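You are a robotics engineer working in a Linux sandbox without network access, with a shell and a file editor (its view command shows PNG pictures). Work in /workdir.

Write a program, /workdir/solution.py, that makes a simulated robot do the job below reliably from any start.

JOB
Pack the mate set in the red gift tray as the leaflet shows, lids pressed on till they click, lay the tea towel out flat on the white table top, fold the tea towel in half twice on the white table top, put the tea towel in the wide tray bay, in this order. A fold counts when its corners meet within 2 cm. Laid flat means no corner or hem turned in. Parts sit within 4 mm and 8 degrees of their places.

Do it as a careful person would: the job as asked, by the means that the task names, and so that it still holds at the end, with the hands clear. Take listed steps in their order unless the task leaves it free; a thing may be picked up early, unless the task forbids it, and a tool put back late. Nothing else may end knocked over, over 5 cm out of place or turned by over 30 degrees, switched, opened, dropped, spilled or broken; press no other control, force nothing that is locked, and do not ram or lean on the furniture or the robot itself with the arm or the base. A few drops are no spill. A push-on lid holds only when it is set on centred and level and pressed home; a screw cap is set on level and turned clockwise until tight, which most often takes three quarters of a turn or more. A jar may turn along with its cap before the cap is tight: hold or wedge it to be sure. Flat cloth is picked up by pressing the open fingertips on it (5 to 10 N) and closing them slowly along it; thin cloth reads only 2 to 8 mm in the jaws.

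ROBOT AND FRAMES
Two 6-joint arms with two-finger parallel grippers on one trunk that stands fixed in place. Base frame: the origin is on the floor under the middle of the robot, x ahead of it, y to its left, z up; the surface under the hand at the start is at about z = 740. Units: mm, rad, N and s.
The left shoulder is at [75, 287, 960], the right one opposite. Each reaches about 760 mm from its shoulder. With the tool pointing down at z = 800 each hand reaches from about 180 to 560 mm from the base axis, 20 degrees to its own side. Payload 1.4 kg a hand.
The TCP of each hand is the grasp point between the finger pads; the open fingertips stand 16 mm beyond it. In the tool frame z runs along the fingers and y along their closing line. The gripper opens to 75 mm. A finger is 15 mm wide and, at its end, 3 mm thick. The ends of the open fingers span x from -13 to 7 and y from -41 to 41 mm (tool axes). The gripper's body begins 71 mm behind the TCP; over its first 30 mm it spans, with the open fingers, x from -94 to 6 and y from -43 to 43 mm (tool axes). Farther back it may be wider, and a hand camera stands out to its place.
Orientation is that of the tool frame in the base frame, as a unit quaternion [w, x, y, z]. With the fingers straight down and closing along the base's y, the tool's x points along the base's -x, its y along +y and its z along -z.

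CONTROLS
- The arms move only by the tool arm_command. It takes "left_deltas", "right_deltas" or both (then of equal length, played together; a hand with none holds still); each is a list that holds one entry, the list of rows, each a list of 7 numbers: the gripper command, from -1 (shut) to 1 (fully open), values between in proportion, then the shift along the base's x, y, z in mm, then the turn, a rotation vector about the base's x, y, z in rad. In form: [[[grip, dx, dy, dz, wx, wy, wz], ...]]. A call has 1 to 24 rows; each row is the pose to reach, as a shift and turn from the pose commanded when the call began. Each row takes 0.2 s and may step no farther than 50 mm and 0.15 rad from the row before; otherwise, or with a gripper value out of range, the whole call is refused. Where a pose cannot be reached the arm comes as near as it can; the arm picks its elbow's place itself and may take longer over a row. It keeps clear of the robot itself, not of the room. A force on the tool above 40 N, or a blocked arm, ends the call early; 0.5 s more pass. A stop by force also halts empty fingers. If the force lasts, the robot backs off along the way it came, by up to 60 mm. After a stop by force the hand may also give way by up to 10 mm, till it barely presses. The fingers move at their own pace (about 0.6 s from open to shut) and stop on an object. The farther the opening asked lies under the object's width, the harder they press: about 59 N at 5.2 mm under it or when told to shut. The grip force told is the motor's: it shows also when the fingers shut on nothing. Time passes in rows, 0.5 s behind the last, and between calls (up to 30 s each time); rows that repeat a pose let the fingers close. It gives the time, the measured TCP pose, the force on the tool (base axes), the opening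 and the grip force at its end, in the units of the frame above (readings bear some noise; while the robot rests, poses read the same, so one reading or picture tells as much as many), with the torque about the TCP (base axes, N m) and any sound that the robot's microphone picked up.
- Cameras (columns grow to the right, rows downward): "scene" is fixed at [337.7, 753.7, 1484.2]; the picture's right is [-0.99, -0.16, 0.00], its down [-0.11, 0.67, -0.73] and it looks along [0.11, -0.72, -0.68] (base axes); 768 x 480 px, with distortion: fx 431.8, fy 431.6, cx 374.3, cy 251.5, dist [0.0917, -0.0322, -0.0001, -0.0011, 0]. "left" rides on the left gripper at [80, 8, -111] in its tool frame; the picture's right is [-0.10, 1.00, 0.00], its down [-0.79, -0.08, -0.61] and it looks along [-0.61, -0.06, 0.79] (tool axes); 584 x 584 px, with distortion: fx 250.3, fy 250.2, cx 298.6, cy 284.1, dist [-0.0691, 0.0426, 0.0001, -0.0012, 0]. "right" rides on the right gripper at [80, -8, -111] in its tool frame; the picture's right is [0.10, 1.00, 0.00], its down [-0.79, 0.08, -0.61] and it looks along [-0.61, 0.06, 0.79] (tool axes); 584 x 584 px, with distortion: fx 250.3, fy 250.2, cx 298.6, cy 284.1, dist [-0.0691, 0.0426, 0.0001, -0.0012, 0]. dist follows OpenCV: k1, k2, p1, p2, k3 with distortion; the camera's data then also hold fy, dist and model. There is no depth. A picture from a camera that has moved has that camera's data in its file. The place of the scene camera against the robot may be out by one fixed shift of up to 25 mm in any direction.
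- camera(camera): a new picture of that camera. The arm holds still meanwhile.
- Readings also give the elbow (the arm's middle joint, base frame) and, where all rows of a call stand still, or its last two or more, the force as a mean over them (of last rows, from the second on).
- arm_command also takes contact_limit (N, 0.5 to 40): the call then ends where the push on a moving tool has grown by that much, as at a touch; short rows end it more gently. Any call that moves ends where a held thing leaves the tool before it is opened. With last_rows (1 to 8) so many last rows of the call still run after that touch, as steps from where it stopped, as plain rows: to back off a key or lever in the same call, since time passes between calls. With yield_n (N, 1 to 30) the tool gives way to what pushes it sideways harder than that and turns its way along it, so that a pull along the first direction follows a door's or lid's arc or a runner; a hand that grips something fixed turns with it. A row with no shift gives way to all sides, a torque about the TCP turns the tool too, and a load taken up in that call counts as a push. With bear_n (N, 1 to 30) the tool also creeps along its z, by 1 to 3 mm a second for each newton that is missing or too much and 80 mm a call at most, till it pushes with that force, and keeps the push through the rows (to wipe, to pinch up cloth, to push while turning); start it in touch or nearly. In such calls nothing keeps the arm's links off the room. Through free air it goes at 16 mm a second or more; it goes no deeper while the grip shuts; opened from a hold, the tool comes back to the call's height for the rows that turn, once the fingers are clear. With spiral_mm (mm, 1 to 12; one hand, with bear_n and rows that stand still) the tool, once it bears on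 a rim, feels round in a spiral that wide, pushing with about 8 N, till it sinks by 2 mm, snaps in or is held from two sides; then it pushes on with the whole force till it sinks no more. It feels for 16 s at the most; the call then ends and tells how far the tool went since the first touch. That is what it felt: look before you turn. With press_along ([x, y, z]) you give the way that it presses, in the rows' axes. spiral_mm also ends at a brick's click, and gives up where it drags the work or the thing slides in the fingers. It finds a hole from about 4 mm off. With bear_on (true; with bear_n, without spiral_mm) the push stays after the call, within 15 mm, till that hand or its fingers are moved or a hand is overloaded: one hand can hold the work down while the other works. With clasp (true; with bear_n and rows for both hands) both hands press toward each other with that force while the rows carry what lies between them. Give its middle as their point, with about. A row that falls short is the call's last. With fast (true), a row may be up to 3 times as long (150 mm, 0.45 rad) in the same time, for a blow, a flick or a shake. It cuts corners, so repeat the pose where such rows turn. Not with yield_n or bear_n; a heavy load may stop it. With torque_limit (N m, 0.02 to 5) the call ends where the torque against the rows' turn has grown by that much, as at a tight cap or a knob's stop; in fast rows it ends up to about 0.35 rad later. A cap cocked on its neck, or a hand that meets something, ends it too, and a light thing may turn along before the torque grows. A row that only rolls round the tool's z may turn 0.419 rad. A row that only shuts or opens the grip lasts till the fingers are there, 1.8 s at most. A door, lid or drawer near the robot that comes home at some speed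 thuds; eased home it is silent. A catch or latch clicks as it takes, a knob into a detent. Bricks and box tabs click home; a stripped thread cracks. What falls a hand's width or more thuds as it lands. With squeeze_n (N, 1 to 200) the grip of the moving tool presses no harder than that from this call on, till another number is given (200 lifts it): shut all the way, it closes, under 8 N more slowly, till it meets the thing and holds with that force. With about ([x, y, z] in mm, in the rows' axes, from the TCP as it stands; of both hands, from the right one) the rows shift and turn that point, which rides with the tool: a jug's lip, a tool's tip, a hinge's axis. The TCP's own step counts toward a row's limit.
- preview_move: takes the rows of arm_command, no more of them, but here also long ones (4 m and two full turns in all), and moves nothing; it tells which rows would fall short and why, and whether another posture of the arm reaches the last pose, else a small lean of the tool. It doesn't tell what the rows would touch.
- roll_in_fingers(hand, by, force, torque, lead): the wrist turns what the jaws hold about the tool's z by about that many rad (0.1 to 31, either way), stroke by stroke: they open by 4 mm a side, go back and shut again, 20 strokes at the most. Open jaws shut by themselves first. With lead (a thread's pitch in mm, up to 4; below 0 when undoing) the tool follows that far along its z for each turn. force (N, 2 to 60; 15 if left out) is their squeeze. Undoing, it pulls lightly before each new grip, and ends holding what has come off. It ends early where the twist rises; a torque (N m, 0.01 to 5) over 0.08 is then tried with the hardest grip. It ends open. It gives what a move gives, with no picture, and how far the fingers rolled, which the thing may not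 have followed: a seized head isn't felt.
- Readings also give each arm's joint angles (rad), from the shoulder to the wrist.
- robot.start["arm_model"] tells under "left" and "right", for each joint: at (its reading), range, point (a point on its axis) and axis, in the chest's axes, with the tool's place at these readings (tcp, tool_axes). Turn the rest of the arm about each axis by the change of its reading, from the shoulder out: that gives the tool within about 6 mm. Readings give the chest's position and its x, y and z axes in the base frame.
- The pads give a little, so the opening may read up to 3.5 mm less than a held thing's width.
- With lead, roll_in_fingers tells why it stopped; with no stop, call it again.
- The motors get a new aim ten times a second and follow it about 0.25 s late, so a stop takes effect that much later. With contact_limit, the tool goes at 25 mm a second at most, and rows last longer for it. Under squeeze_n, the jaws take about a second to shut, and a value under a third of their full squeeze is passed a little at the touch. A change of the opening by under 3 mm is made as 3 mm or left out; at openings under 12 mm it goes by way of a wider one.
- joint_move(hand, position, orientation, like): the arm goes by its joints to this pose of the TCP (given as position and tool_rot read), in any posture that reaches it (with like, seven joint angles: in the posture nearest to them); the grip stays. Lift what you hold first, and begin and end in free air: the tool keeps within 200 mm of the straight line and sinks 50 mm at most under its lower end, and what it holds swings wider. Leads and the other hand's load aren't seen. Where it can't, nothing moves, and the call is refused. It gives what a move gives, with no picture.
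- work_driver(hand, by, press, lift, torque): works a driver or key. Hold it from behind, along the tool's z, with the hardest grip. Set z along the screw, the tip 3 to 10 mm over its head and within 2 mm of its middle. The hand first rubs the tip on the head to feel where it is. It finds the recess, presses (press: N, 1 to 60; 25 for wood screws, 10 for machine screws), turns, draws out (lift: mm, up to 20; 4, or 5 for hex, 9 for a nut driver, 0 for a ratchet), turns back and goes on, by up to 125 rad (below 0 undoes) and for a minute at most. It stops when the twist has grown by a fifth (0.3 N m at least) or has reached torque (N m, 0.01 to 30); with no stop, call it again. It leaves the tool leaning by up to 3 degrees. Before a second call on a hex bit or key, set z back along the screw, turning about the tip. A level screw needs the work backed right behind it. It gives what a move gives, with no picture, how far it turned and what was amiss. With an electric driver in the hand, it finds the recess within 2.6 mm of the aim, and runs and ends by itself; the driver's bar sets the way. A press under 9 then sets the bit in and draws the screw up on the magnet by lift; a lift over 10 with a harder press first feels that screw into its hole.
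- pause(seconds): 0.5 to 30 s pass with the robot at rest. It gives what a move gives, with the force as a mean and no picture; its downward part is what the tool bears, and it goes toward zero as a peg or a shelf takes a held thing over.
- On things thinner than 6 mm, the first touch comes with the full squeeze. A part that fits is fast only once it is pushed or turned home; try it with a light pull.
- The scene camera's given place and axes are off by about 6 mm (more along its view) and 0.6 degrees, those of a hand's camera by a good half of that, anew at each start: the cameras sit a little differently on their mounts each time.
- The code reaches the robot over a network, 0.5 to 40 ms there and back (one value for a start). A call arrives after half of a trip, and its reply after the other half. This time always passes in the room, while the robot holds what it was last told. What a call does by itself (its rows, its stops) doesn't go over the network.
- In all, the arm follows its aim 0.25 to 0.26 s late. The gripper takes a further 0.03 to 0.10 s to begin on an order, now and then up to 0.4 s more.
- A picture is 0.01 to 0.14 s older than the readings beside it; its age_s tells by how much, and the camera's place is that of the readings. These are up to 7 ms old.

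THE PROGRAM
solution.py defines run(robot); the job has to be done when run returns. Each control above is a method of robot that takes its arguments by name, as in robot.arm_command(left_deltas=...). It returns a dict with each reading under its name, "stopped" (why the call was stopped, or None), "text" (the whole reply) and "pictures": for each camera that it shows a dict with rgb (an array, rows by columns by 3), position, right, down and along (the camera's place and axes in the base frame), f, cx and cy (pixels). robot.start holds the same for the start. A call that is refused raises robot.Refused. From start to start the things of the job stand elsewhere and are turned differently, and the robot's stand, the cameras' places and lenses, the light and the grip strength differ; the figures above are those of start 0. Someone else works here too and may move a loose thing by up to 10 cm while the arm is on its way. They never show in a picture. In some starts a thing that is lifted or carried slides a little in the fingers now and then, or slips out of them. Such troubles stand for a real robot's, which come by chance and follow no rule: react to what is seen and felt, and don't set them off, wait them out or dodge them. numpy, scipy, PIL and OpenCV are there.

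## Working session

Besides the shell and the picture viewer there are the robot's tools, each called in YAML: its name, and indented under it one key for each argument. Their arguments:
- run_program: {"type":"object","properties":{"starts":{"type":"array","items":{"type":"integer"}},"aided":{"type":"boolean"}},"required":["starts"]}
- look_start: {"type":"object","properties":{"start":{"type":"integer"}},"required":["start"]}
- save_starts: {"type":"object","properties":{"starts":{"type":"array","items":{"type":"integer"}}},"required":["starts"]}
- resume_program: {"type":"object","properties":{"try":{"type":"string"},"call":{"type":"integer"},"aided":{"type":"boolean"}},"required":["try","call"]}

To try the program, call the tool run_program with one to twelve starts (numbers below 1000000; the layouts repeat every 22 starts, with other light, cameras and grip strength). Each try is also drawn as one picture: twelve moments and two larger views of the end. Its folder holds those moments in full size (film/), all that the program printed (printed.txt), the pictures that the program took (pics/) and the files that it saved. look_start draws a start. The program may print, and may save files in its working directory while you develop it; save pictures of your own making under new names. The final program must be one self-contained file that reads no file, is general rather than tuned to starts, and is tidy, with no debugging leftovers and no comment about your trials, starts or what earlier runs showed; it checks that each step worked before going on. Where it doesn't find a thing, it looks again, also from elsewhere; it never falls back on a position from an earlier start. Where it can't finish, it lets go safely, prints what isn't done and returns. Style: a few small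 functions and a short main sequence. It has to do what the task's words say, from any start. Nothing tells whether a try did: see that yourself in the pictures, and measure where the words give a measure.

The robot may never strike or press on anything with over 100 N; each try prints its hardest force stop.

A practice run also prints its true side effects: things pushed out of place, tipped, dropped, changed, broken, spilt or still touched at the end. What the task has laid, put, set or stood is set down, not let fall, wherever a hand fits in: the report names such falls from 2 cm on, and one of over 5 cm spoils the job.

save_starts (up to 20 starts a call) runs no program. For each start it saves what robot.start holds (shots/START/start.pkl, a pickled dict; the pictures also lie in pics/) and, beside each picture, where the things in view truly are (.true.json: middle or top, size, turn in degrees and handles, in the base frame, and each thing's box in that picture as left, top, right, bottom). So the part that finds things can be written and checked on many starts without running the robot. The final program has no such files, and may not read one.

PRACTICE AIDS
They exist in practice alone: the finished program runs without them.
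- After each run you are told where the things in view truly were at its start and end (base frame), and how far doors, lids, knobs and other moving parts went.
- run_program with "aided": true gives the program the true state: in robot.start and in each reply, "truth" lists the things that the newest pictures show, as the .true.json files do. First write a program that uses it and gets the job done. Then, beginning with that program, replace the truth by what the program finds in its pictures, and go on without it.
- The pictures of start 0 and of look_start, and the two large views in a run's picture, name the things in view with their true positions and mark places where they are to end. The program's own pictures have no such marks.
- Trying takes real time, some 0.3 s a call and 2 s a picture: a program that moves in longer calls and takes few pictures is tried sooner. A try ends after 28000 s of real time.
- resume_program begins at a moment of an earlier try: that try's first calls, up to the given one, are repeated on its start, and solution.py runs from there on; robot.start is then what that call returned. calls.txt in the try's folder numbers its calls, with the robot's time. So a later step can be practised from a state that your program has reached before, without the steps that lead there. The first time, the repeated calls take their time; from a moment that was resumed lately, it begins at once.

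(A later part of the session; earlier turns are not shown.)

View /workdir/v/a.png

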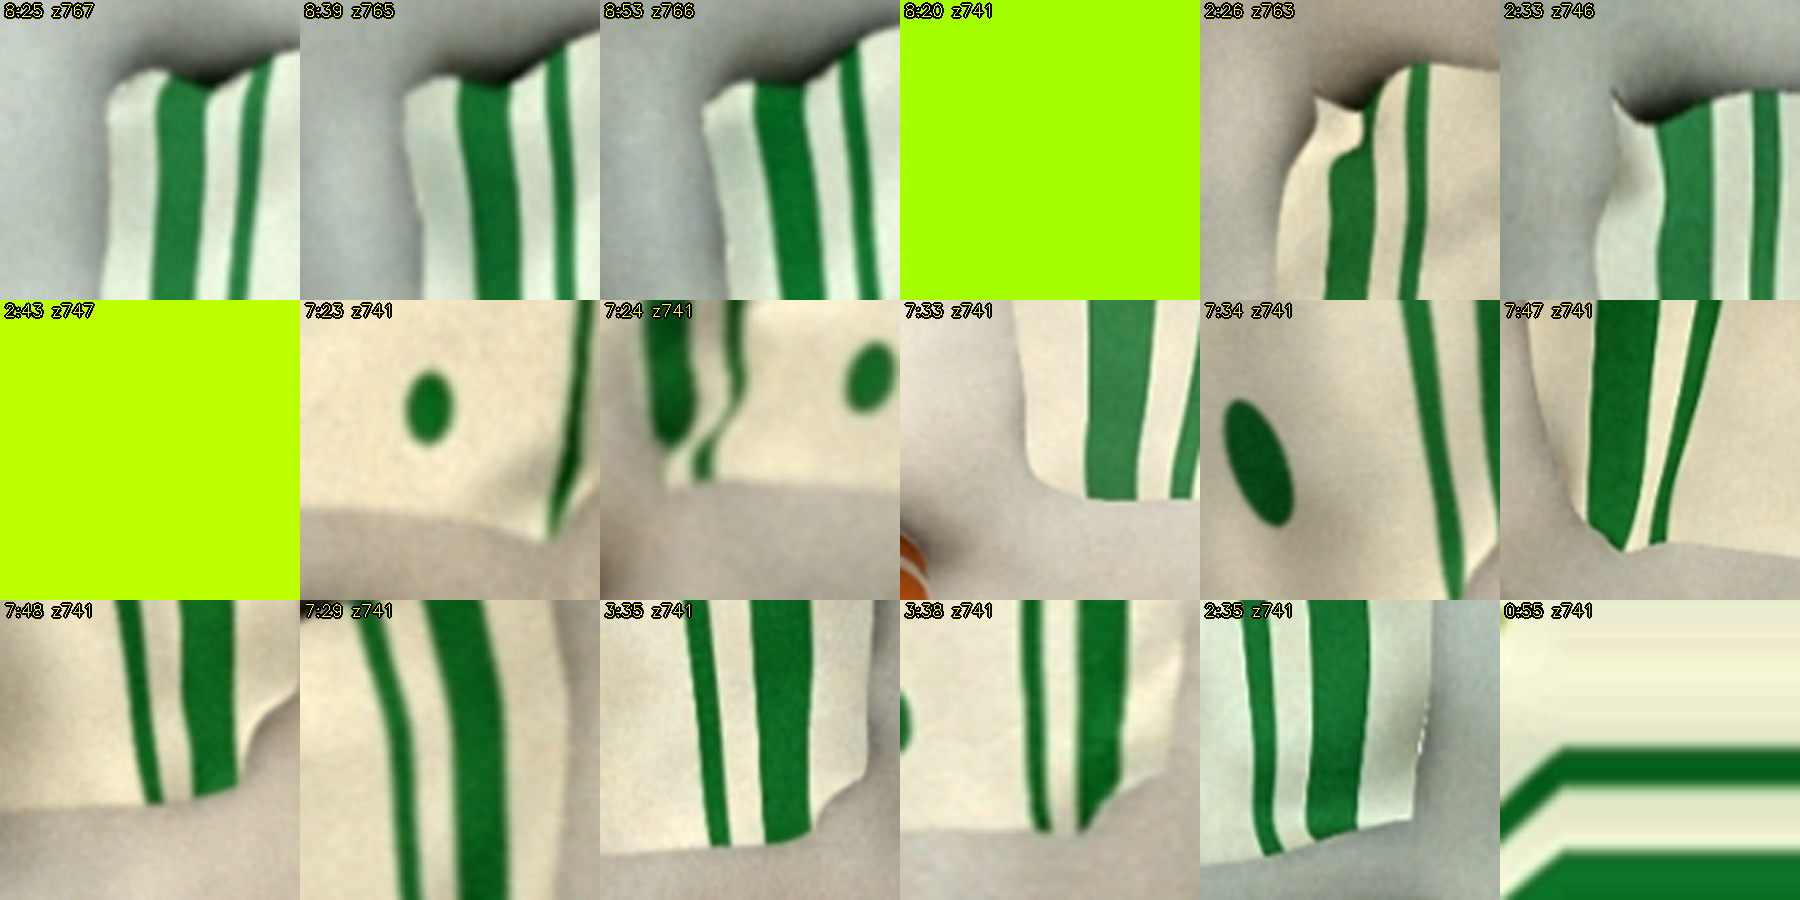

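```bash
cd /workdir && wc -l src/*.py && cat src/core.py
```

```text
   288 src/core.py
    56 src/debug.py
    36 src/fold.py
   241 src/hands.py
   210 src/hands_old.py
   318 src/pack.py
   130 src/parts.py
    16 src/state.py
    89 src/towel.py
   127 src/tray.py
   138 src/vision.py
    52 src/x1.py
    70 src/x2.py
    18 src/x3.py
    14 src/x4.py
    67 src/x5.py
    65 src/x6.py
    43 src/x7.py
    46 src/x8.py
    29 src/x9.py
  2053 total
"""Packs the mate set in the gift tray, then spreads, folds and packs the tea towel."""
from itertools import product

import cv2
import numpy as np
from scipy.cluster.hierarchy import fclusterdata
from scipy.interpolate import CubicSpline
from scipy.ndimage import map_coordinates
from scipy.optimize import least_squares
from scipy.spatial.distance import cdist, pdist
from scipy.spatial.transform import Rotation

TABLE = 740.0
UP = np.array([0.0, 0.0, 1.0])
DOWN = np.diag([-1.0, 1.0, -1.0])


class Trouble(Exception):
    """A step could not be done."""


# ---------------------------------------------------------------- geometry

def turn(rotvec):
    return cv2.Rodrigues(np.asarray(rotvec, float))[0]


def turn_vector(matrix):
    return Rotation.from_matrix(matrix).as_rotvec()


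def about(axis, angle):
    return turn(np.eye(3)[axis] * angle)


def unit(v):
    v = np.asarray(v, float)
    return v / (np.linalg.norm(v, axis=-1, keepdims=True) + 1e-9)


def length(v):
    return np.linalg.norm(v, axis=-1)


def at(point, z):
    return np.array([point[0], point[1], z], float)


def heading(v):
    return np.degrees(np.arctan2(v[1], v[0]))


def toward(degrees):
    return np.array([np.cos(np.radians(degrees)), np.sin(np.radians(degrees)), 0.0])


def wrap(degrees, period=360):
    return (degrees + period / 2) % period - period / 2


def placed(pose, points):
    """Points of a thing's own frame, for the thing at this pose. A pose is a point and a frame."""
    return pose[0] + np.asarray(points, float) @ pose[1].T


def joined(first, second):
    return placed(first, second[0]), first[1] @ second[1]


def undone(pose):
    return -pose[0] @ pose[1], pose[1].T


def camera_pose(picture):
    left, _, right = np.linalg.svd(np.transpose([picture["right"], picture["down"], picture["along"]]))
    return np.array(picture["position"], float), left @ right


def facing(yaw, tilt=0.0):
    """Fingers down, camera looking toward `yaw`, fingertips swung forward by `tilt` degrees."""
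    return about(2, np.radians(yaw)) @ about(1, -np.radians(tilt)) @ DOWN


# ---------------------------------------------------------------- arms

JOINT_LOW = np.array([-2.4, -1.35, 0.62, -1.45, -1.4, -1.96])
JOINT_HIGH = np.array([2.4, 1.95, 2.75, 1.45, 1.4, 1.96])
STIFFNESS = np.array([50.0, 75, 80, 10, 5, 5]) * 1000  # N mm per rad
LEANS = sorted(product(range(-50, 100, 2), range(-90, 91, 10)), key=lambda pair: abs(pair[0]) + 2.5 * abs(pair[1]))
HAND_BALLS = np.array([(x, side * y, z, radius) for side in (1, -1) for x, y, z, radius in (
    (4, 35, 12, 4), (-4, 35, 12, 4), (2, 37, -3, 4), (-14, 37, -3, 4), (0, 40, -22, 7), (-26, 40, -22, 7),
    (-4, 46, -42, 10), (-38, 46, -42, 10), (-10, 30, -84, 17), (-45, 30, -84, 17), (-80, 30, -84, 17),
    (-20, 50, -115, 25), (-70, 50, -115, 25), (80, 14, -120, 28), (35, 0, -125, 25), (60, 0, -70, 6), (42, 0, -35, 6))])


def forward(q):
    """Pose of the TCP, from the foot of the arm, at the joint angles q."""
    frame = about(2, q[0])
    point = frame @ [20, 0, 0]
    for angle, link in ((q[1], [0, 0, 264]), (q[2] - np.pi / 2, [245, 0, 60]), (q[3] - np.pi / 2, [0, 0, -74])):
        frame = frame @ about(1, angle)
        point = point + frame @ link
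    frame = frame @ about(0, q[4]) @ about(2, -q[5])
    return point + frame @ [-44, 0, -166], frame @ DOWN


def inverse(point, frame):
    """Joint angles for a pose of the TCP; beyond its reach the arm is taken as stretched."""
    wrist = point - frame @ [44, 0, 166]
    swing = np.arctan2(wrist[1], wrist[0])
    local = about(2, -swing) @ frame
    pitch = np.arctan2(local[0, 2], -local[2, 2])
    out = np.hypot(wrist[0], wrist[1]) - 20 - 74 * np.sin(pitch)
    up = wrist[2] + 74 * np.cos(pitch)
    upper, fore = 264, np.hypot(245, 60)
    bend = np.arccos(np.clip((out ** 2 + up ** 2 - upper ** 2 - fore ** 2) / (2 * upper * fore), -1, 1))
    shoulder = np.arctan2(out, up) - np.arctan2(fore * np.sin(bend), upper + fore * np.cos(bend))
    elbow = bend + np.arctan2(60, 245)
    return np.array([swing, shoulder, elbow, np.pi - pitch - shoulder - elbow,
                     np.arcsin(np.clip(local[1, 2], -1, 1)), np.arctan2(local[1, 0], local[1, 1])])


def friction(q):
    """How far each joint stays behind its command."""
    return np.radians([0.22, max(0.52, 0.0018 * (length(forward(q)[0][:2]) - 40)), 0.48, 0.43, 0.33, 0.33])


def give(q):
    """How far each joint gives way to a push of 1 N from below."""
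    return np.array([forward(q + step)[0][2] - forward(q)[0][2] for step in np.eye(6) * 0.001]) * 1000 / STIFFNESS


def off_base(pose):
    """How far the hand stays from the robot's base plate, which overhangs the table."""
    x, y, z = placed(pose, HAND_BALLS[:, :3]).T
    return (length(np.maximum(np.c_[x - 163, np.abs(y) - 475, np.abs(z - 877) - 42], 0)) - HAND_BALLS[:, 3]).min()


class Arm:
    """One arm. Its poses are true ones: the readings, corrected by what its camera has seen."""

    def __init__(self, robot, name):
        self.robot, self.name = robot, name
        self.side = 1 if name == "left" else -1
        self.foot = np.array([60.0, 300.0 * self.side, 960.0])
        self.errors = np.zeros(12)  # joint offsets, shift of the foot, turn of the camera
        self.lens_shift = np.zeros(3)
        self.white = np.full(3, 190.0)
        self.lag = self.lead = self.strain = np.zeros(6)
        self.read(robot.start)
        self.gap = self.opening
        self.mount = joined(undone(self.pose()), camera_pose(robot.start["pictures"][name]))

    def read(self, reply):
        w, x, y, z = reply[self.name + "_tool_rot"]
        self.q = inverse(reply[self.name + "_position"] - self.foot, Rotation.from_quat([x, y, z, w]).as_matrix())
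        self.opening = reply[self.name + "_opening"]
        self.force = np.array(reply[self.name + "_wrist_force"], float)

    def pose(self, q=None, errors=None):
        errors = self.errors if errors is None else errors
        point, frame = forward((self.q if q is None else q) + errors[:6])
        return point + self.foot + errors[6:9], frame

    def eye(self, q=None, errors=None):
        """The true pose of the hand's camera."""
        errors = self.errors if errors is None else errors
        return joined(self.pose(q, errors), (self.mount[0] + self.lens_shift, self.mount[1] @ turn(errors[9:])))

    @property
    def point(self):
        return self.pose()[0]

    @property
    def frame(self):
        return self.pose()[1]

    def joints(self, point, frame):
        return inverse(point - self.foot - self.errors[6:9], frame) - self.errors[:6]

    def reaches(self, point, frame, margin=0.0):
        q = self.joints(point, frame)
        return bool(np.all(q > JOINT_LOW + margin) and np.all(q < JOINT_HIGH - margin))

    def bearing(self, point):
        return heading(np.asarray(point)[:2] - self.foot[:2])

    def leaned(self, point, frame):
        """The frame, swung outward or inward, and turned if need be, just far enough for the arm to reach the point."""
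        axis = toward(self.bearing(point) - 90)
        for lean, spin in LEANS:
            swung = turn(axis * np.radians(lean)) @ about(2, np.radians(spin)) @ frame
            if self.reaches(point, swung) and off_base((point, swung)) > 0:
                return swung
        raise Trouble(f"the {self.name} hand cannot reach {np.round(point)}")

    def commands(self, poses, pushes):
        """Joint angles to command for these true poses and downward pushes, each joint led by its friction."""
        q, lag, result = self.q + self.strain, self.lag - self.strain, []
        for pose, push in zip(poses, pushes):
            goal = self.joints(*pose)
            self.strain = -push * give(goal) if push else np.zeros(6)
            lag = np.clip(lag + 8 * (goal + self.strain - q), -friction(goal), friction(goal))
            q = goal + self.strain
            result.append(q + lag)
        self.lead = lag
        return result

    def follow(self, reply, command, touching):
        """Takes in a reply and keeps track of how far the command leads each joint."""
        self.read(reply)
        self.lag, band = command - self.q, friction(self.q)
        if reply["stopped"] or not touching:
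            self.lag = np.where(np.abs(self.lead) > 0.95 * band, self.lead, np.clip(self.lag, -band, band))
            self.strain = np.zeros(6)


def between(start, end, share):
    """The pose that lies this share of the way from one pose to another."""
    return (start[0] + (end[0] - start[0]) * share,
            turn(turn_vector(end[1] @ start[1].T) * share) @ start[1])


def in_rows(paths, step):
    """Cuts paths of equally many poses into rows that are no longer than `step`."""
    here = {arm: arm.pose() for arm in paths}
    rows = {arm: [] for arm in paths}
    for index in range(len(next(iter(paths.values())))):
        count = max(max(length(path[index][0] - here[arm][0]) / step,
                        length(turn_vector(path[index][1] @ here[arm][1].T)) / 0.1) for arm, path in paths.items())
        count = max(1, int(np.ceil(count)))
        for arm, path in paths.items():
            for k in range(1, count + 1):
                point, frame = between(here[arm], path[index], k / count)
                rows[arm].append((point, frame if arm.reaches(point, frame, -0.05) else arm.leaned(point, frame)))
            here[arm] = path[index]
    return rows


def play(rows, gaps=None, pushes=None, **options):
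    """Sends rows of true poses, optionally with finger gaps and downward pushes, in as many calls as it takes."""
    count = len(next(iter(rows.values())))
    touching, pushes = pushes is not None, np.zeros(count) + (0 if pushes is None else pushes)
    for first in range(0, count, 24):
        deltas, last = {}, {}
        for arm, poses in rows.items():
            origin = previous = forward(arm.q + arm.lag)
            deltas[arm.name + "_deltas"] = [lines := []]
            for k, command in enumerate(arm.commands(poses[first:first + 24], pushes[first:])):
                pose = forward(command)
                size = max(length(pose[0] - previous[0]) / 49, length(turn_vector(pose[1] @ previous[1].T)) / 0.145)
                previous = pose = between(previous, pose, 1 / max(size, 1))
                arm.gap = gaps[arm][first + k] if gaps and arm in gaps else arm.gap
                lines.append([float(v) for v in (np.clip(arm.gap / 37.5 - 1, -1, 1), *(pose[0] - origin[0]),
                                                 *turn_vector(pose[1] @ origin[1].T))])
            last[arm] = inverse(*previous)
        reply = arm.robot.arm_command(**deltas, **options)
        for arm in rows:
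            arm.follow(reply, last[arm], touching)
        note(reply, rows, first, options)  #D
        if reply["stopped"]:
            break
    return reply


def travel(paths, step=35.0, within=8.0, **options):
    """Moves one or both hands along their paths, and makes up for a miss at the end."""
    for _ in range(4):
        reply = play({arm: rows + rows[-1:] for arm, rows in in_rows(paths, step).items()}, **options)
        paths = {arm: path[-1:] for arm, path in paths.items()}
        if reply["stopped"] or all(length(arm.point - path[0][0]) < within for arm, path in paths.items()):
            break
    return reply


def move(arm, point, frame=None, **options):
    return travel({arm: [(np.asarray(point, float), arm.frame if frame is None else frame)]}, **options)


def fingers(gaps, rows=3, **options):
    """Takes the fingers of one or both hands to these gaps while the hands hold still."""
    return play({arm: [arm.pose()] * (rows + 1) for arm in gaps},
                {arm: [*np.linspace(arm.gap, gap, rows + 1)[1:], gap] for arm, gap in gaps.items()}, **options)


def ease(*arms):
    """Takes the push off hands that press on something."""
    return play({arm: [arm.pose()] * 4 for arm in arms}, pushes=0)
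```

```bash
cd /workdir && cat src/vision.py src/tray.py
```

```text
# ---------------------------------------------------------------- pictures

FINGER_INSIDE = np.array([[-6.0, 0, 15.7], [-31, 0, -19.3]])
FINGER_OUTSIDE = np.array([[6.0, 3.4, 11.9], [6, 7.4, -10.6], [6, 17.8, -35.2]])


def finger_edges(side, opening):
    """The inner and the outer edge of a finger as the camera sees them, in the tool's frame."""
    return [(edge + [0, opening / 2, 0]) * [1, side, 1] for edge in (FINGER_INSIDE, FINGER_OUTSIDE)]


class View:
    """A picture of a hand's camera. The table is about 1 in `rgb`; r, g and b are the logarithms."""

    def __init__(self, arm):
        reply = arm.robot.camera(camera=arm.name)
        picture = reply["pictures"][arm.name]
        point, frame = joined(camera_pose(picture), undone(arm.mount))
        arm.q = inverse(point - arm.foot, frame)
        keep(reply, arm.name, arm)  #D
        self.arm, self.q, self.eye, self.hand = arm, arm.q, arm.eye(), arm.pose()
        self.lens = np.array([[picture["f"], 0, picture["cx"]], [0, picture["fy"], picture["cy"]], [0, 0, 1]])
        self.distortion = np.array(picture["dist"], float)
        self.rgb = cv2.GaussianBlur(np.array(picture["rgb"], np.float32), (0, 0), 0.8) / np.float32(arm.white)
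        self.r, self.g, self.b = np.moveaxis(np.log(self.rgb + 0.02), 2, 0)
        self.free = self.beside_hand()

    def beside_hand(self):
        """Mask of the pixels that the hand does not cover."""
        covered = np.zeros(self.r.shape, np.uint8)
        for side in (1, -1):
            inside, outside = finger_edges(side, self.arm.opening)
            root = [outside[-1] + (outside[-1] - outside[-2]) * 1.2, inside[-1] + [0, 0, -20]]
            shape = self.project(placed(self.hand, np.vstack([inside[::-1], outside, root])))
            cv2.fillPoly(covered, [np.int32(shape)], 1)
        covered = cv2.dilate(covered, np.ones((7, 7)))
        covered[366:, 90:500] = covered[430:] = 1
        return np.pad(1 - covered[3:-3, 3:-3], 3)

    def project(self, points):
        local = placed(undone(self.eye), points)
        flat = local[..., :2] / np.maximum(local[..., 2:], 1.0)
        square = np.minimum((flat ** 2).sum(-1, keepdims=True), 4)
        k1, k2, p1, p2, _ = self.distortion
        bent = flat * (1 + k1 * square + k2 * square ** 2 + 2 * (flat @ [[p2], [p1]])) + square * [p2, p1]
        return bent * self.lens.diagonal()[:2] + self.lens[:2, 2]

    def ground(self, pixels, z=TABLE):
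        """The points at height z that these pixels show."""
        flat = cv2.undistortPoints(np.array(pixels, float).reshape(-1, 1, 2), self.lens, self.distortion)[:, 0]
        rays = np.c_[flat, np.ones(len(flat))] @ self.eye[1].T
        return self.eye[0] + rays * (z - self.eye[0][2]) / np.minimum(rays[:, 2:], -0.05)

    def tint(self, weights):
        return weights[0] * self.r + weights[1] * self.g + weights[2] * self.b

    def hide(self, points):
        """Leaves out the part of the picture that the hull of these points covers."""
        ahead = points[placed(undone(self.eye), points)[:, 2] > 15]
        if len(ahead):
            cv2.fillConvexPoly(self.free, cv2.convexHull(np.int32(self.project(ahead))), 0)

    def shows(self, points):
        return sample(self.free, self.project(points), 0) > 0


def sample(layer, pixels, order=1):
    return map_coordinates(layer, [pixels[..., 1], pixels[..., 0]], order=order)


def ramp(value, low, high):
    return np.clip((value - low) / (high - low), 0, 1)


def line(start, end, count):
    return np.linspace(start, end, count, dtype=float)


def circle(centre, radius, start=0, end=350, count=36):
    angles = np.radians(np.linspace(start, end, count))
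    return centre + radius * np.c_[np.cos(angles), np.sin(angles), 0 * angles]


def find_edge(view, points, layer, reach):
    """Looks across a curve for the step at which the layer rises toward the curve's left."""
    pixels = view.project(points)
    normals = unit(np.gradient(pixels, axis=0)[:, ::-1] * [1, -1])
    offsets = np.arange(-reach - 1.5, reach + 1.51, 0.5)
    across = pixels[:, None] + normals[:, None] * offsets[:, None]
    values, free = sample(layer, across), sample(view.free, across, 0)
    colours = np.dstack([sample(view.rgb[..., channel], across) for channel in range(3)])
    rise = (values[:, 4:] - values[:, :-4]) * free[:, 4:] * free[:, :-4]
    change = length(colours[:, 4:] - colours[:, :-4])
    near = np.abs(np.arange(rise.shape[1]) - rise.argmax(1)[:, None]) <= 2
    best, each = (change * near)[:, 1:-1].argmax(1) + 1, np.arange(len(points))
    before, peak, after = (change[each, best + k] for k in (-1, 0, 1))
    offset = offsets[best + 2] + np.clip((after - before) / (4 * (2 * peak - before - after) + 1e-9), -0.25, 0.25)
    good = (rise[each, best] > 0.1) & (free[each, best - 1] * free[each, best + 5] > 0) & view.shows(points)
    return pixels + normals * offset[:, None], normals * good[:, None]


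def fit(views, outline, guess, spread, reaches=(8, 4, 2)):
    """Moves a thing's pose until its outline lies on the edges in the pictures.

    `outline(view, eye)` gives curves in the thing's own frame, each with the layer to look in.
    `spread` tells how far the pose may be from the guess: three shifts in mm and three turns in degrees.
    Returns the pose and the share of the outline that was found."""
    def pose_for(x):
        return joined(guess, ((x * spread)[:3], turn(np.radians(x * spread)[3:])))

    def misses(x):
        pose = pose_for(x)
        return np.concatenate([((view.project(placed(pose, points)) - pixels) * normals).sum(1)
                               for view, points, pixels, normals in found] + [2 * x])

    x = np.zeros(6)
    for reach in reaches:
        pose, found = pose_for(x), []
        for view in views:
            curves = outline(view, placed(undone(pose), view.eye[0]))
            edges = [(points, *find_edge(view, placed(pose, points), layer, reach)) for points, layer in curves]
            found.append((view, *map(np.vstack, zip(*edges))))
        x = least_squares(misses, x, loss="soft_l1", f_scale=max(0.4, reach / 8), max_nfev=12).x
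    hit = np.concatenate([normals.any(1) for *_, normals in found]) & (np.abs(misses(x)[:-6]) < 1.2)
    shown = sum(view.shows(placed(pose, points)).sum() for view, points, *_ in found)
    FITS.append((found, hit))  #D
    return pose_for(x), hit.sum() / max(shown, min(len(hit) * 0.6, 100))


def largest_patch(mask):
    count, labels, stats, _ = cv2.connectedComponentsWithStats(np.uint8(mask), connectivity=4)
    return labels == 1 + stats[1:, 4].argmax() if count > 1 else labels > 0


def pixels_of(mask):
    return np.argwhere(mask)[:, ::-1]


# ---------------------------------------------------------------- the tray, and the arms' errors

TRAY_HALF = np.array([150.0, 212.5, 0.0])
TRAY_CORNERS = TRAY_HALF * [[1, 1, 0], [-1, 1, 0], [-1, -1, 0], [1, -1, 0]]
TRAY_FLOOR, TRAY_RIM, RING_TOP, CLIP_TOP = 5.0, 30.5, 26.2, 32.8
RINGS = {"green": (95, -82), "pink": (95, -166), "orange": (5, -82), "cup": (5, -166)}
RING_SIZE = 33.2, 28.2
CLIPS = [(-90, -90.2), (-90, -165.2)]
TRAY_LOOKS = {"right": [(-70, 0, 250, 0, 0), (-30, 20, 230, -85, 0), (-50, 10, 230, -30, 10), (-20, -40, 220, 35, 12),
                        (-10, -20, 260, 5, 15)],
              "left": [(-30, 250, 220, -75, 22), (-50, 200, 210, -50, 20), (30, 210, 190, -100, 22), (0, 160, 220, -75, 20),
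                       (20, 280, 240, -85, 30)]}
BAY = np.array([0.0, 89.0, TRAY_FLOOR])


def tray_red(view):
    return (view.r - view.g > 0.55) & (view.g - view.b < 0.22) & (view.g - view.b > -0.4) & (view.free > 0)


def tray_sides(eye, layer):
    """The tray's silhouette: the foot of the sides that face the eye, the rim of the others."""
    curves = []
    for start, end in zip(TRAY_CORNERS, np.roll(TRAY_CORNERS, -1, 0)):
        middle = (start + end) / 2
        height = 1 if (eye - middle) @ middle > 0 else TRAY_RIM
        curves.append((line(start, end, 42)[1:-1] + height * UP, layer))
    return curves


def tray_outline(view, eye):
    bright, red = view.rgb[..., 1] * 1.5, view.r - view.g
    curves = tray_sides(eye, red)
    for ring in RINGS.values():
        front, top = heading(eye[:2] - ring), at(ring, RING_TOP)
        curves += [(circle(top, RING_SIZE[0]), bright), (circle(top, RING_SIZE[1])[::-1], bright),
                   (circle(at(ring, TRAY_FLOOR), RING_SIZE[0], front - 60, front + 60, 10), -red)]
    for clip in CLIPS:
        for side in (1, -1):
            for start, end in (([15.8, -1.5], [15.8, 1.5]), ([12, 4.2], [9, 4.2]), ([9, -4.2], [12, -4.2])):
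                curves.append((at(clip, CLIP_TOP) + side * line(at(start, 0), at(end, 0), 2), bright))
    return curves


def find_tray(view, near, least=0.65):
    """The tray's pose from a picture that shows most of it within a hand's length of this point, or None."""
    steps = np.arange(-400, 401, 5.0)
    spots = np.stack(np.meshgrid(steps, steps, [0], indexing="ij"), -1)[:, :, 0]
    red = sample((tray_red(view) - 0.4) * view.free, view.project(at(near, TABLE + 25) + spots)).astype(np.float32)
    best = []
    for yaw in np.radians(np.arange(-24, 25, 4)):
        beyond = (np.abs(spots[26:-26, 26:-26] @ about(2, yaw)) - TRAY_HALF)[..., :2].max(-1)
        score = cv2.matchTemplate(red, np.float32(np.where(beyond < 0, 1, -1.0 * (beyond < 35))), cv2.TM_CCORR)
        best.append((score.max(), yaw, steps[54 + np.array(np.unravel_index(score.argmax(), score.shape))]))
    _, yaw, shift = max(best, key=lambda entry: entry[0])
    spread, smooth = [30, 30, 20, 5, 5, 5], cv2.blur(np.float32(tray_red(view)), (5, 5))
    guess = at(near[:2] + shift, TABLE), about(2, yaw)
    guess, _ = fit([view], lambda _, eye: tray_sides(eye, smooth), guess, spread, (24, 12))
    pose, share = fit([view], tray_outline, guess, spread, (10, 6, 3, 2))
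    return pose if share > least else None


def finger_outline(view, _):
    dark, curves = -2 * view.rgb[..., 0], []
    for side in (1, -1):
        inside, outside = finger_edges(side, view.arm.opening)
        for points in (line(*inside[::-1], 12), line(*outside[:2], 10)[1:-1], line(*outside[1:], 8)[1:]):
            curves.append((points[::-side], dark))
    return curves


def calibrate_camera(arm, views):
    """Finds the camera's place from where it sees the fingers, and its white from the table."""
    shifts, whites = [], []
    for view in views:
        free, view.free = view.free, np.ones_like(view.free)
        pose, share = fit([view], finger_outline, view.hand, [4, 4, 4, 0.5, 0.5, 0.5], (10, 4, 2))
        view.free = free
        shifts += [placed(undone(view.hand), pose[0])] * int(1 + 10 * share ** 4)
        pale = view.rgb[(view.rgb.max(2) < 1.22 * view.rgb.min(2)) & (free > 0) & (view.rgb.max(2) < 1.3)]
        whites.append(pale[pale[:, 1] > np.percentile(pale[:, 1], 50)])
    arm.lens_shift = arm.lens_shift - np.median(shifts, 0)
    arm.white = arm.white * np.median(np.vstack(whites), 0)


def calibrate_arm(arm, sightings, tray):
    """Finds the arm's errors, and the tray's pose unless given, from (joint angles, tray as the camera saw it)."""
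    spread = np.r_[np.radians([1, 1, 1, 3, 3, 3]), 10, 10, 10, np.radians([0.4] * 3)]

    def tray_for(x):
        return tray or (at(x[12:14] * 300, TABLE), about(2, x[14] / 10))

    def misses(x):
        return np.array([(placed(joined(arm.eye(q, x[:12] * spread), seen), TRAY_CORNERS)
                          - placed(tray_for(x), TRAY_CORNERS)).ravel() for q, seen in sightings])

    x, scatter = np.zeros(15), np.full((len(sightings), 1), 10.0)
    for _ in range(4):
        x = least_squares(lambda x: np.r_[(misses(x) / scatter).ravel(), x], x).x
        scatter = 2.5 + (misses(x) ** 2).mean(1, keepdims=True) / 2.5
    arm.errors = x[:12] * spread
    return tray_for(x), np.abs(misses(x)).max(1)


def look_from(arm, point, yaw, tilt):
    move(arm, point, arm.leaned(point, facing(yaw, tilt)), step=45, within=30)
    return View(arm)


def calibrate(arm, tray=None):
    """Looks at the tray from several sides and learns the arm's errors from it. Returns the tray's pose."""
    centre = tray[0] if tray else np.array([330.0, -340.0, TABLE])
    views, sightings = [], []
    for *offset, yaw, tilt in TRAY_LOOKS[arm.name] * 2:
        views.append(look_from(arm, centre + offset, yaw, tilt))
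        seen = find_tray(views[-1], centre)
        say('tray', seen and seen[0], FITS[-1][1].sum() if FITS else '')  #D
        if seen:
            sightings.append((views[-1].q, joined(undone(views[-1].eye), seen)))
            centre = calibrate_arm(arm, sightings, tray)[0][0]
        if len(sightings) == 4:
            calibrate_camera(arm, views)
            found, misses = calibrate_arm(arm, sightings, tray)
            say('cal', found[0], np.degrees(arm.errors[:6]), arm.errors[6:9], arm.lens_shift, misses)  #D
            return found
    raise Trouble(f"the {arm.name} camera does not find the tray")
```

```bash
cd /workdir && cat src/towel.py src/hands.py
```

```text
# ---------------------------------------------------------------- seeing the towel

TOWEL = np.array([460.0, 345.0])
CLOTH = TABLE + 2
GREEN = (-1, 2, -1)
STRIPES = (18.6, 34.6), (46.0, 53.0)
DOTS = np.array([(x, y, 0) for x in np.linspace(101.5, 358.5, 5) for y in np.linspace(48, 297, 4)])
DOT_RADII = np.array([8.2, 15.8, 0])


def greens(view):
    mask = (view.tint(GREEN) > 0.42) & (view.g - view.r > -0.03) & (view.g - view.b > 0.12) & (view.g > -1.9)
    return cv2.medianBlur(np.uint8(mask), 3) & view.free


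def green_points(view):
    """Points of the towel's stripes and dots, as they lie on the table."""
    pixels = pixels_of(greens(view))
    points = view.ground(pixels, CLOTH) if len(pixels) else np.zeros((0, 3))
    points = points[(np.abs(points[:, :2] - [390, 100]) < [270, 560]).all(1)]
    if len(points) < 30:
        return points[:0]
    points = points[::1 + len(points) // 1000]
    groups = fclusterdata(points, 85, "distance")
    return points[groups == np.bincount(groups).argmax()]


def corner_outline(view, eye):
    """A corner's own x runs along the long edge and its y along the short one."""
    curves = [DOTS[0] + circle(0, 1, 0, 340, 16) * DOT_RADII]
    for low, high in STRIPES:
        curves += [line([low, 70, 0], [low, 5, 0], 9), line([low + 2.5, 0, 0], [high - 2.5, 0, 0], 3), line([high, 5, 0], [high, 70, 0], 9)]
    layer = view.tint(GREEN)
    return [(points if eye[2] > 0 else points[::-1], layer) for points in curves]


def dots_in(view, height=CLOTH):
    """The middle of each dot in the picture, with the heading of its short axis."""
    count, labels = cv2.connectedComponents(greens(view))
    for label in range(1, count):
        points = view.ground(pixels_of(labels == label), height)
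        if len(points) > 15:
            sizes, axes = np.linalg.eigh(np.cov(points[:, :2].T))
            if np.all(np.abs(2 * np.sqrt(np.abs(sizes)) - DOT_RADII[:2]) < [4, 6]):
                yield points.mean(0), heading(axes[:, 0])


def by_dots(view, pose, spot, height=CLOTH):
    """A corner's pose, corrected so that the dots near this spot of the towel lie where they are seen; or None."""
    seen = np.array([middle for middle, _ in dots_in(view, height)]).reshape(-1, 3)
    seen = seen[(cdist(seen, placed(pose, DOTS)).min(1) < 28) & (length(seen - placed(pose, spot)) < 165)]
    if len(seen) < 2:
        return None
    expected = placed(pose, DOTS[cdist(seen, placed(pose, DOTS)).argmin(1)])
    first, second = (points - points.mean(0) for points in (expected, seen))
    swing = about(2, np.arctan2(np.cross(first, second)[:, 2].sum(), (first * second).sum()))
    say('dots', len(seen), seen.mean(0) - expected.mean(0), length(first @ swing.T - second).max().round(1))  #D
    return seen.mean(0) + swing @ (pose[0] - expected.mean(0)), swing @ pose[1]


def corners_in(view, stacked=False):
    """The poses of the corners that lie open. In a stack, stripes of a lower layer may show beyond a corner."""
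    green, found = greens(view), []
    stripe, hem = line([26.6, 8, 0], [26.6, 70, 0], 8), line([23, 7, 0], [30, 7, 0], 3)
    beyond = np.array([[x, -y - 24 * stacked, 0] for x in range(6, 47, 5) for y in (8, 15)])

    def covered(pose, points, mask=green):
        return sample(mask, view.project(placed(pose, points)), 0).mean()

    for (middle, yaw), swing, flip in product(dots_in(view), (0, 180), (0, np.pi)):
        frame = about(2, np.radians(yaw + swing)) @ about(0, flip)
        guess = middle - frame @ DOTS[0], frame
        if covered(guess, stripe) > 0.3 and covered(guess, beyond) < 0.5:
            scale = 250 / length(guess[0] - view.eye[0])
            pose, share = fit([view], corner_outline, guess, [6, 6, 4, 3, 3, 5], (round(9 * scale), round(1 + 3 * scale), 2))
            SCORE.append((pose[0], round(share, 2), covered(pose, stripe), round(covered(pose, beyond, view.free - green), 2)))  #D
            if (share > 0.68 and covered(pose, stripe) > 0.7 and covered(pose, hem) > 0.6
                    and covered(pose, beyond, view.free - green) > 0.9):
                frame = about(2, np.radians(heading(pose[1][:, 0]))) @ about(0, np.pi * (pose[1][2, 2] < 0))
                found.append((view.ground(view.project(pose[0]), CLOTH + 3 * stacked)[0], frame))
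    return found


def corner_near(corners, point, reach):
    """The corner nearest to a point, or None if there is none within reach."""
    apart = [length((pose[0] - point)[:2]) for pose in corners]
    return corners[np.argmin(apart)] if corners and min(apart) < reach else None


# ---------------------------------------------------------------- handling cloth

def tip_at(point, frame):
    """The hand's pose with its fingertips at this point."""
    return point - frame @ [7 * np.clip(-12 * frame[2, 0], -1, 1), 0, 16], frame


def tips(arm):
    return 2 * arm.point - tip_at(arm.point, arm.frame)[0]


def yaw_of(frame):
    return wrap(heading(frame[:, 1]) - 90)


def pinch_pose(arm, point, yaw, leeway=10):
    """The point, or else the nearest that can be reached, with a steep frame near this yaw that has level fingertips."""
    best = np.clip((point[0] - 480) / 4, 0, 16) * np.cos(np.radians(yaw))
    options = sorted(product(range(-leeway, leeway + 1, 10), range(-36, 61, 4)), key=lambda pair: abs(pair[0]) + abs(pair[1] - best))
    for shift in range(0, 80, 8):
        spot = point + shift * unit(at([390, point[1]], point[2]) - point)
        for swing, tilt in options:
            poses = [tip_at(at(spot, TABLE + z), facing(yaw + swing, tilt)) for z in (0, 60)]
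            if all(arm.reaches(*pose, 0.04) and off_base(pose) > 0 for pose in poses):
                return spot, poses[0][1]
    raise Trouble(f"the {arm.name} hand cannot reach the towel")


def sweep(paths, frames, step=30.0, within=12.0):
    """Takes the fingertips along these points; the hands lean away from the given frames only as reach demands."""
    def pose(arm, point):
        return tip_at(point, arm.leaned(tip_at(point, frames[arm])[0], frames[arm]))

    return travel({arm: [pose(arm, np.array(point, float)) for point in points] for arm, points in paths.items()}, step, within)


def towel_view(bench, arm, pose):
    """A picture from this pose of the open hand, without the packed half of the tray."""
    arm.gap = 75
    move(arm, pose[0], arm.leaned(*pose), step=45, within=25)
    view = View(arm)
    view.hide(placed(bench.tray, [(x, y, z) for x in (-150, 150) for y in (-212, -40) for z in (0, 100)]))
    hide_board(view)  #D
    return view


def look_down(bench, arm, point, frame, height=165):
    """A close picture of a place on the table, from a hand that stands much as it will when it grips there."""
    return towel_view(bench, arm, (at(point, CLOTH) - frame @ [35, 0, height], frame))


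def pinch(spots, gap, push=7):
    """Presses the open fingertips on the cloth, closes them along it and lifts a little. Tells whether they hold it."""
    def rows(heights):
        return {arm: [tip_at(at(point, floor[arm] + z), frame) for z in heights] for arm, (point, frame) in spots.items()}

    floor = {arm: TABLE for arm in spots}
    for arm in spots:
        arm.gap = gap
    travel(rows([80, 25]), 40, 4)
    play(rows([16, 8, 3, 2, 2, 2]), pushes=[0, 0, 0, 2, 4, 5])
    floor = {arm: tips(arm)[2] for arm in spots}
    say('floor', [round(z - TABLE, 1) for z in floor.values()])  #D
    for _ in range(3):
        gaps = [step for step in range(70, 0, -5) if step < min(arm.opening for arm in spots) - 3] + [0] * 3
        if not play(rows([0] * len(gaps)), {arm: gaps for arm in spots}, push)["stopped"]:
            break
    play(rows([0, 0, 6, 12, 12]), pushes=[3, 0, 0, 0, 0])
    say('held', [arm.opening for arm in spots])  #D
    return has_cloth(*spots)


def has_cloth(*arms):
    return all(arm.gap == 0 and arm.opening > 0.7 for arm in arms)


def release(arms, gap=50):
    """Opens the fingers just over the table and draws them up out of the cloth."""
    frames = {arm: facing(yaw_of(arm.frame)) for arm in arms}
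    if any(tips(arm)[2] > TABLE + 45 for arm in arms):
        sweep({arm: [at(tips(arm), TABLE + 20)] for arm in arms}, frames)
    fingers({arm: max(gap, arm.gap) for arm in arms})
    sweep({arm: [tips(arm) + 50 * UP, tips(arm) + 130 * UP] for arm in arms}, {arm: arm.frame for arm in arms}, 25, 40)


def park(arm):
    move(arm, np.array([350, 430 * arm.side, 980.0]), facing(0, 5), step=45, within=50)


def overview(bench, stacked=False):
    """The open corners and the green points of the towel, from four pictures of the left hand."""
    park(bench.right)
    corners, green = [], []
    for x, y in ((280, 400), (390, 400), (370, 110), (270, 90)):
        view = towel_view(bench, bench.left, (np.array([x, bench.right_edge + y, 1020]), facing(0, 6)))
        corners += [(length(pose[0] - view.eye[0]), pose) for pose in corners_in(view, stacked)]
        green.append(green_points(view))
    distinct = []
    for _, pose in sorted(corners, key=lambda entry: entry[0]):
        distinct += [] if corner_near(distinct, pose[0], 30) else [pose]
    say('corners', [c[0][:2].round() for c in distinct])  #D
    return distinct, np.vstack(green)


# ---------------------------------------------------------------- laying the towel out

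CORNER_GRIP = np.array([29.0, 9.0, 0.0])
NEAR_EDGE = 222.0


def flat_corners(corners):
    """Near right, near left, far right and far left corner, if the towel lies flat in front of the robot; else None."""
    for first in corners:
        places = placed(first, [[0, 0, 0], [TOWEL[0], 0, 0], [0, TOWEL[1], 0], [*TOWEL, 0]])
        four = [corner_near(corners, place, 70) for place in places]
        if first[1][1, 0] > 0.95 and first[1][0, 1] > 0 and all(four):
            misses = pdist([pose[0][:2] for pose in four]) - pdist(places)
            say('flat misses', misses)  #D
            if np.abs(misses).max() < 20:
                return four
    return None


def ends_to_lift(corners, green):
    """Where the right and the left hand are to take the towel: at the ends of what is most likely a long edge."""
    outline = np.array([at(point, CLOTH) for point in cv2.approxPolyDP(cv2.convexHull(np.float32(green[:, :2])), 35, True)[:, 0]])
    options = []
    for ends in zip(outline, np.roll(outline, 1, 0)):
        striped = np.mean([length(green - point).min() < 20 for point in line(*ends, 12)])
        options.append((200 + abs(length(ends[0] - ends[1]) - 420) + 100 * striped, ends))
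    for pose in corners:
        ends = placed(pose, [[20, 0, 0], [TOWEL[0] - 20, 0, 0]])
        if other := corner_near(corners, ends[1], 80):
            ends[1] = placed(other, [20, 0, 0])
        if (off := length(green - ends[1]).min()) < 80 and length(green - ends[0]).min() < 40 and ends[:, 0].min() > 170:
            options.append((off + 60 * (other is None) + 0.05 * ends[:, 0].sum(), ends))
    ends = min(options, key=lambda option: option[0])[1]
    if length(ends[0] - ends[1]) < 330:
        ends = outline[list(np.unravel_index(cdist(outline, outline).argmax(), (len(outline),) * 2))]
    return sorted(ends, key=lambda end: end @ toward(60))


def take_end(bench, arm, end, other):
    """Pinches the corner, or else the outermost stripes, at one end. Returns the yaw for holding it, or None."""
    inward = unit(other - end)
    for attempt in range(3):
        yaw = heading(-inward * arm.side) - 90
        view = look_down(bench, arm, end + 25 * inward, pinch_pose(arm, end + 15 * inward, yaw, 90)[1])
        green = green_points(view)
        corner = corner_near(corners_in(view), end, 60)
        if corner and corner[1][:, 0] @ inward > 0.8:
            yaw, gap = heading(-corner[1][:, 0] * arm.side) - 90, 40 + 5 * attempt
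            point = placed(corner, CORNER_GRIP + [4 * attempt, 3 * attempt, 0])
        elif len(green):
            outermost, gap = green[length(green - end + 60 * inward).argmin()], 50 + 5 * attempt
            point = green[length(green - outermost) < 42].mean(0) + (5 + 9 * attempt) * inward
        else:
            return None
        point, frame = pinch_pose(arm, point, yaw, 90)
        say('take_end', arm.name, bool(corner), point, round(yaw), round(yaw_of(frame)), gap)  #D
        if pinch({arm: (point, frame)}, gap):
            return float(np.clip(wrap(yaw_of(frame) - yaw), -50, 90))
        release([arm])
    return None


def stretch(bench, frames):
    """Lifts the towel and draws the hands apart until it is taut. Returns the y of each hand, or None after a slip."""
    left, right = bench.left, bench.right
    start, span = bench.right_edge + 45, length(tips(left) - tips(right))
    sweep({arm: [tips(arm) + 110 * UP] for arm in frames}, {arm: arm.frame for arm in frames}, within=40)
    for wanted in np.arange(max(span - 25, 270), 580, 20):
        sweep({right: [[400, start, 960]], left: [[400, start + wanted, 960]]}, frames, within=40)
        span = tips(left)[1] - tips(right)[1]
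        say('stretch', round(wanted), round(span))  #D
        if not has_cloth(left, right):
            return None
        if 9 < wanted - span < 40:
            break
    return {right: start, left: start + span - 6}


def draw(sides, frames, way, step=25):
    """Takes both hands side by side along a way of (x, height over the table)."""
    sweep({arm: [[x, y, TABLE + z] for x, z in way] for arm, y in sides.items()}, frames, step)


def smooth_out(arms):
    """Opens the fingers along the cloth, so that the outer ones draw the pinched corners flat."""
    starts = {arm: (tips(arm), arm.frame) for arm in arms}
    play({arm: [tip_at(at(point, TABLE + z), frame) for z in (5, 2, 2, 2)] for arm, (point, frame) in starts.items()}, pushes=[0, 1, 2, 2])
    gaps = np.linspace(12, 56, 6)
    play({arm: [tip_at(tips(arm) + [0, arm.side * gap / 2, 0], arm.frame) for gap in gaps] for arm in arms}, {arm: gaps for arm in arms}, 2)
    ease(*arms)


def lay_out(bench, yaws, away):
    """Lets the towel hang from both hands and draws it down onto the table, away from the robot or toward it."""
    frames = {arm: facing(yaw, 16 * away * np.cos(np.radians(yaw))) for arm, yaw in yaws.items()}
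    if sides := stretch(bench, frames):
        along_hem = sides[bench.left] - sides[bench.right] < TOWEL[0]
        if away:
            end = NEAR_EDGE + TOWEL[1] - (10 if along_hem else 50)
            draw(sides, frames, [(300, 340), (228, 365), (228, 365)])
            draw(sides, frames, [(248, 325), (end - 32, 50), (end, 10)])
        else:
            end = NEAR_EDGE + (10 if along_hem else 40)
            draw(sides, frames, [(430, 370), (595, 360), (595, 360)])
            draw(sides, frames, [(570, 315), (end + 70, 75)])
            draw(sides, {arm: pinch_pose(arm, at([end, sides[arm]], CLOTH), yaw)[1] for arm, yaw in yaws.items()}, [(end + 25, 35), (end, 10)])
        scene('lay')  #D
        if along_hem and SMOOTH[0]:
            smooth_out(list(frames))
    release(list(frames))


def spread(bench):
    """Lifts and lays the towel until it lies flat. Returns its corners."""
    left, right = bench.left, bench.right
    for attempt in range(7):
        TAG[0] = 'T overview'  #D
        corners, green = overview(bench)
        if four := flat_corners(corners):
            return four
        if len(green) < 30:
            raise Trouble("the towel is not to be seen")
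        first, second = ends_to_lift(corners, green)
        heap = length(first - second) < 330
        park(left)
        TAG[0] = 'T end'  #D
        if (yaw := take_end(bench, right, first, second)) is None:
            continue
        if heap:
            sweep({right: [tips(right) + [10, -20, 30], [300, tips(right)[1] - 130, TABLE + 45]]}, {right: facing(75, 20)})
        if (other_yaw := take_end(bench, left, second, first)) is None:
            release([right])
        else:
            lay_out(bench, {right: yaw, left: other_yaw}, not heap and np.cross(second - first, green.mean(0) - first)[2] > 0)
    raise Trouble("the towel does not lie flat")
```

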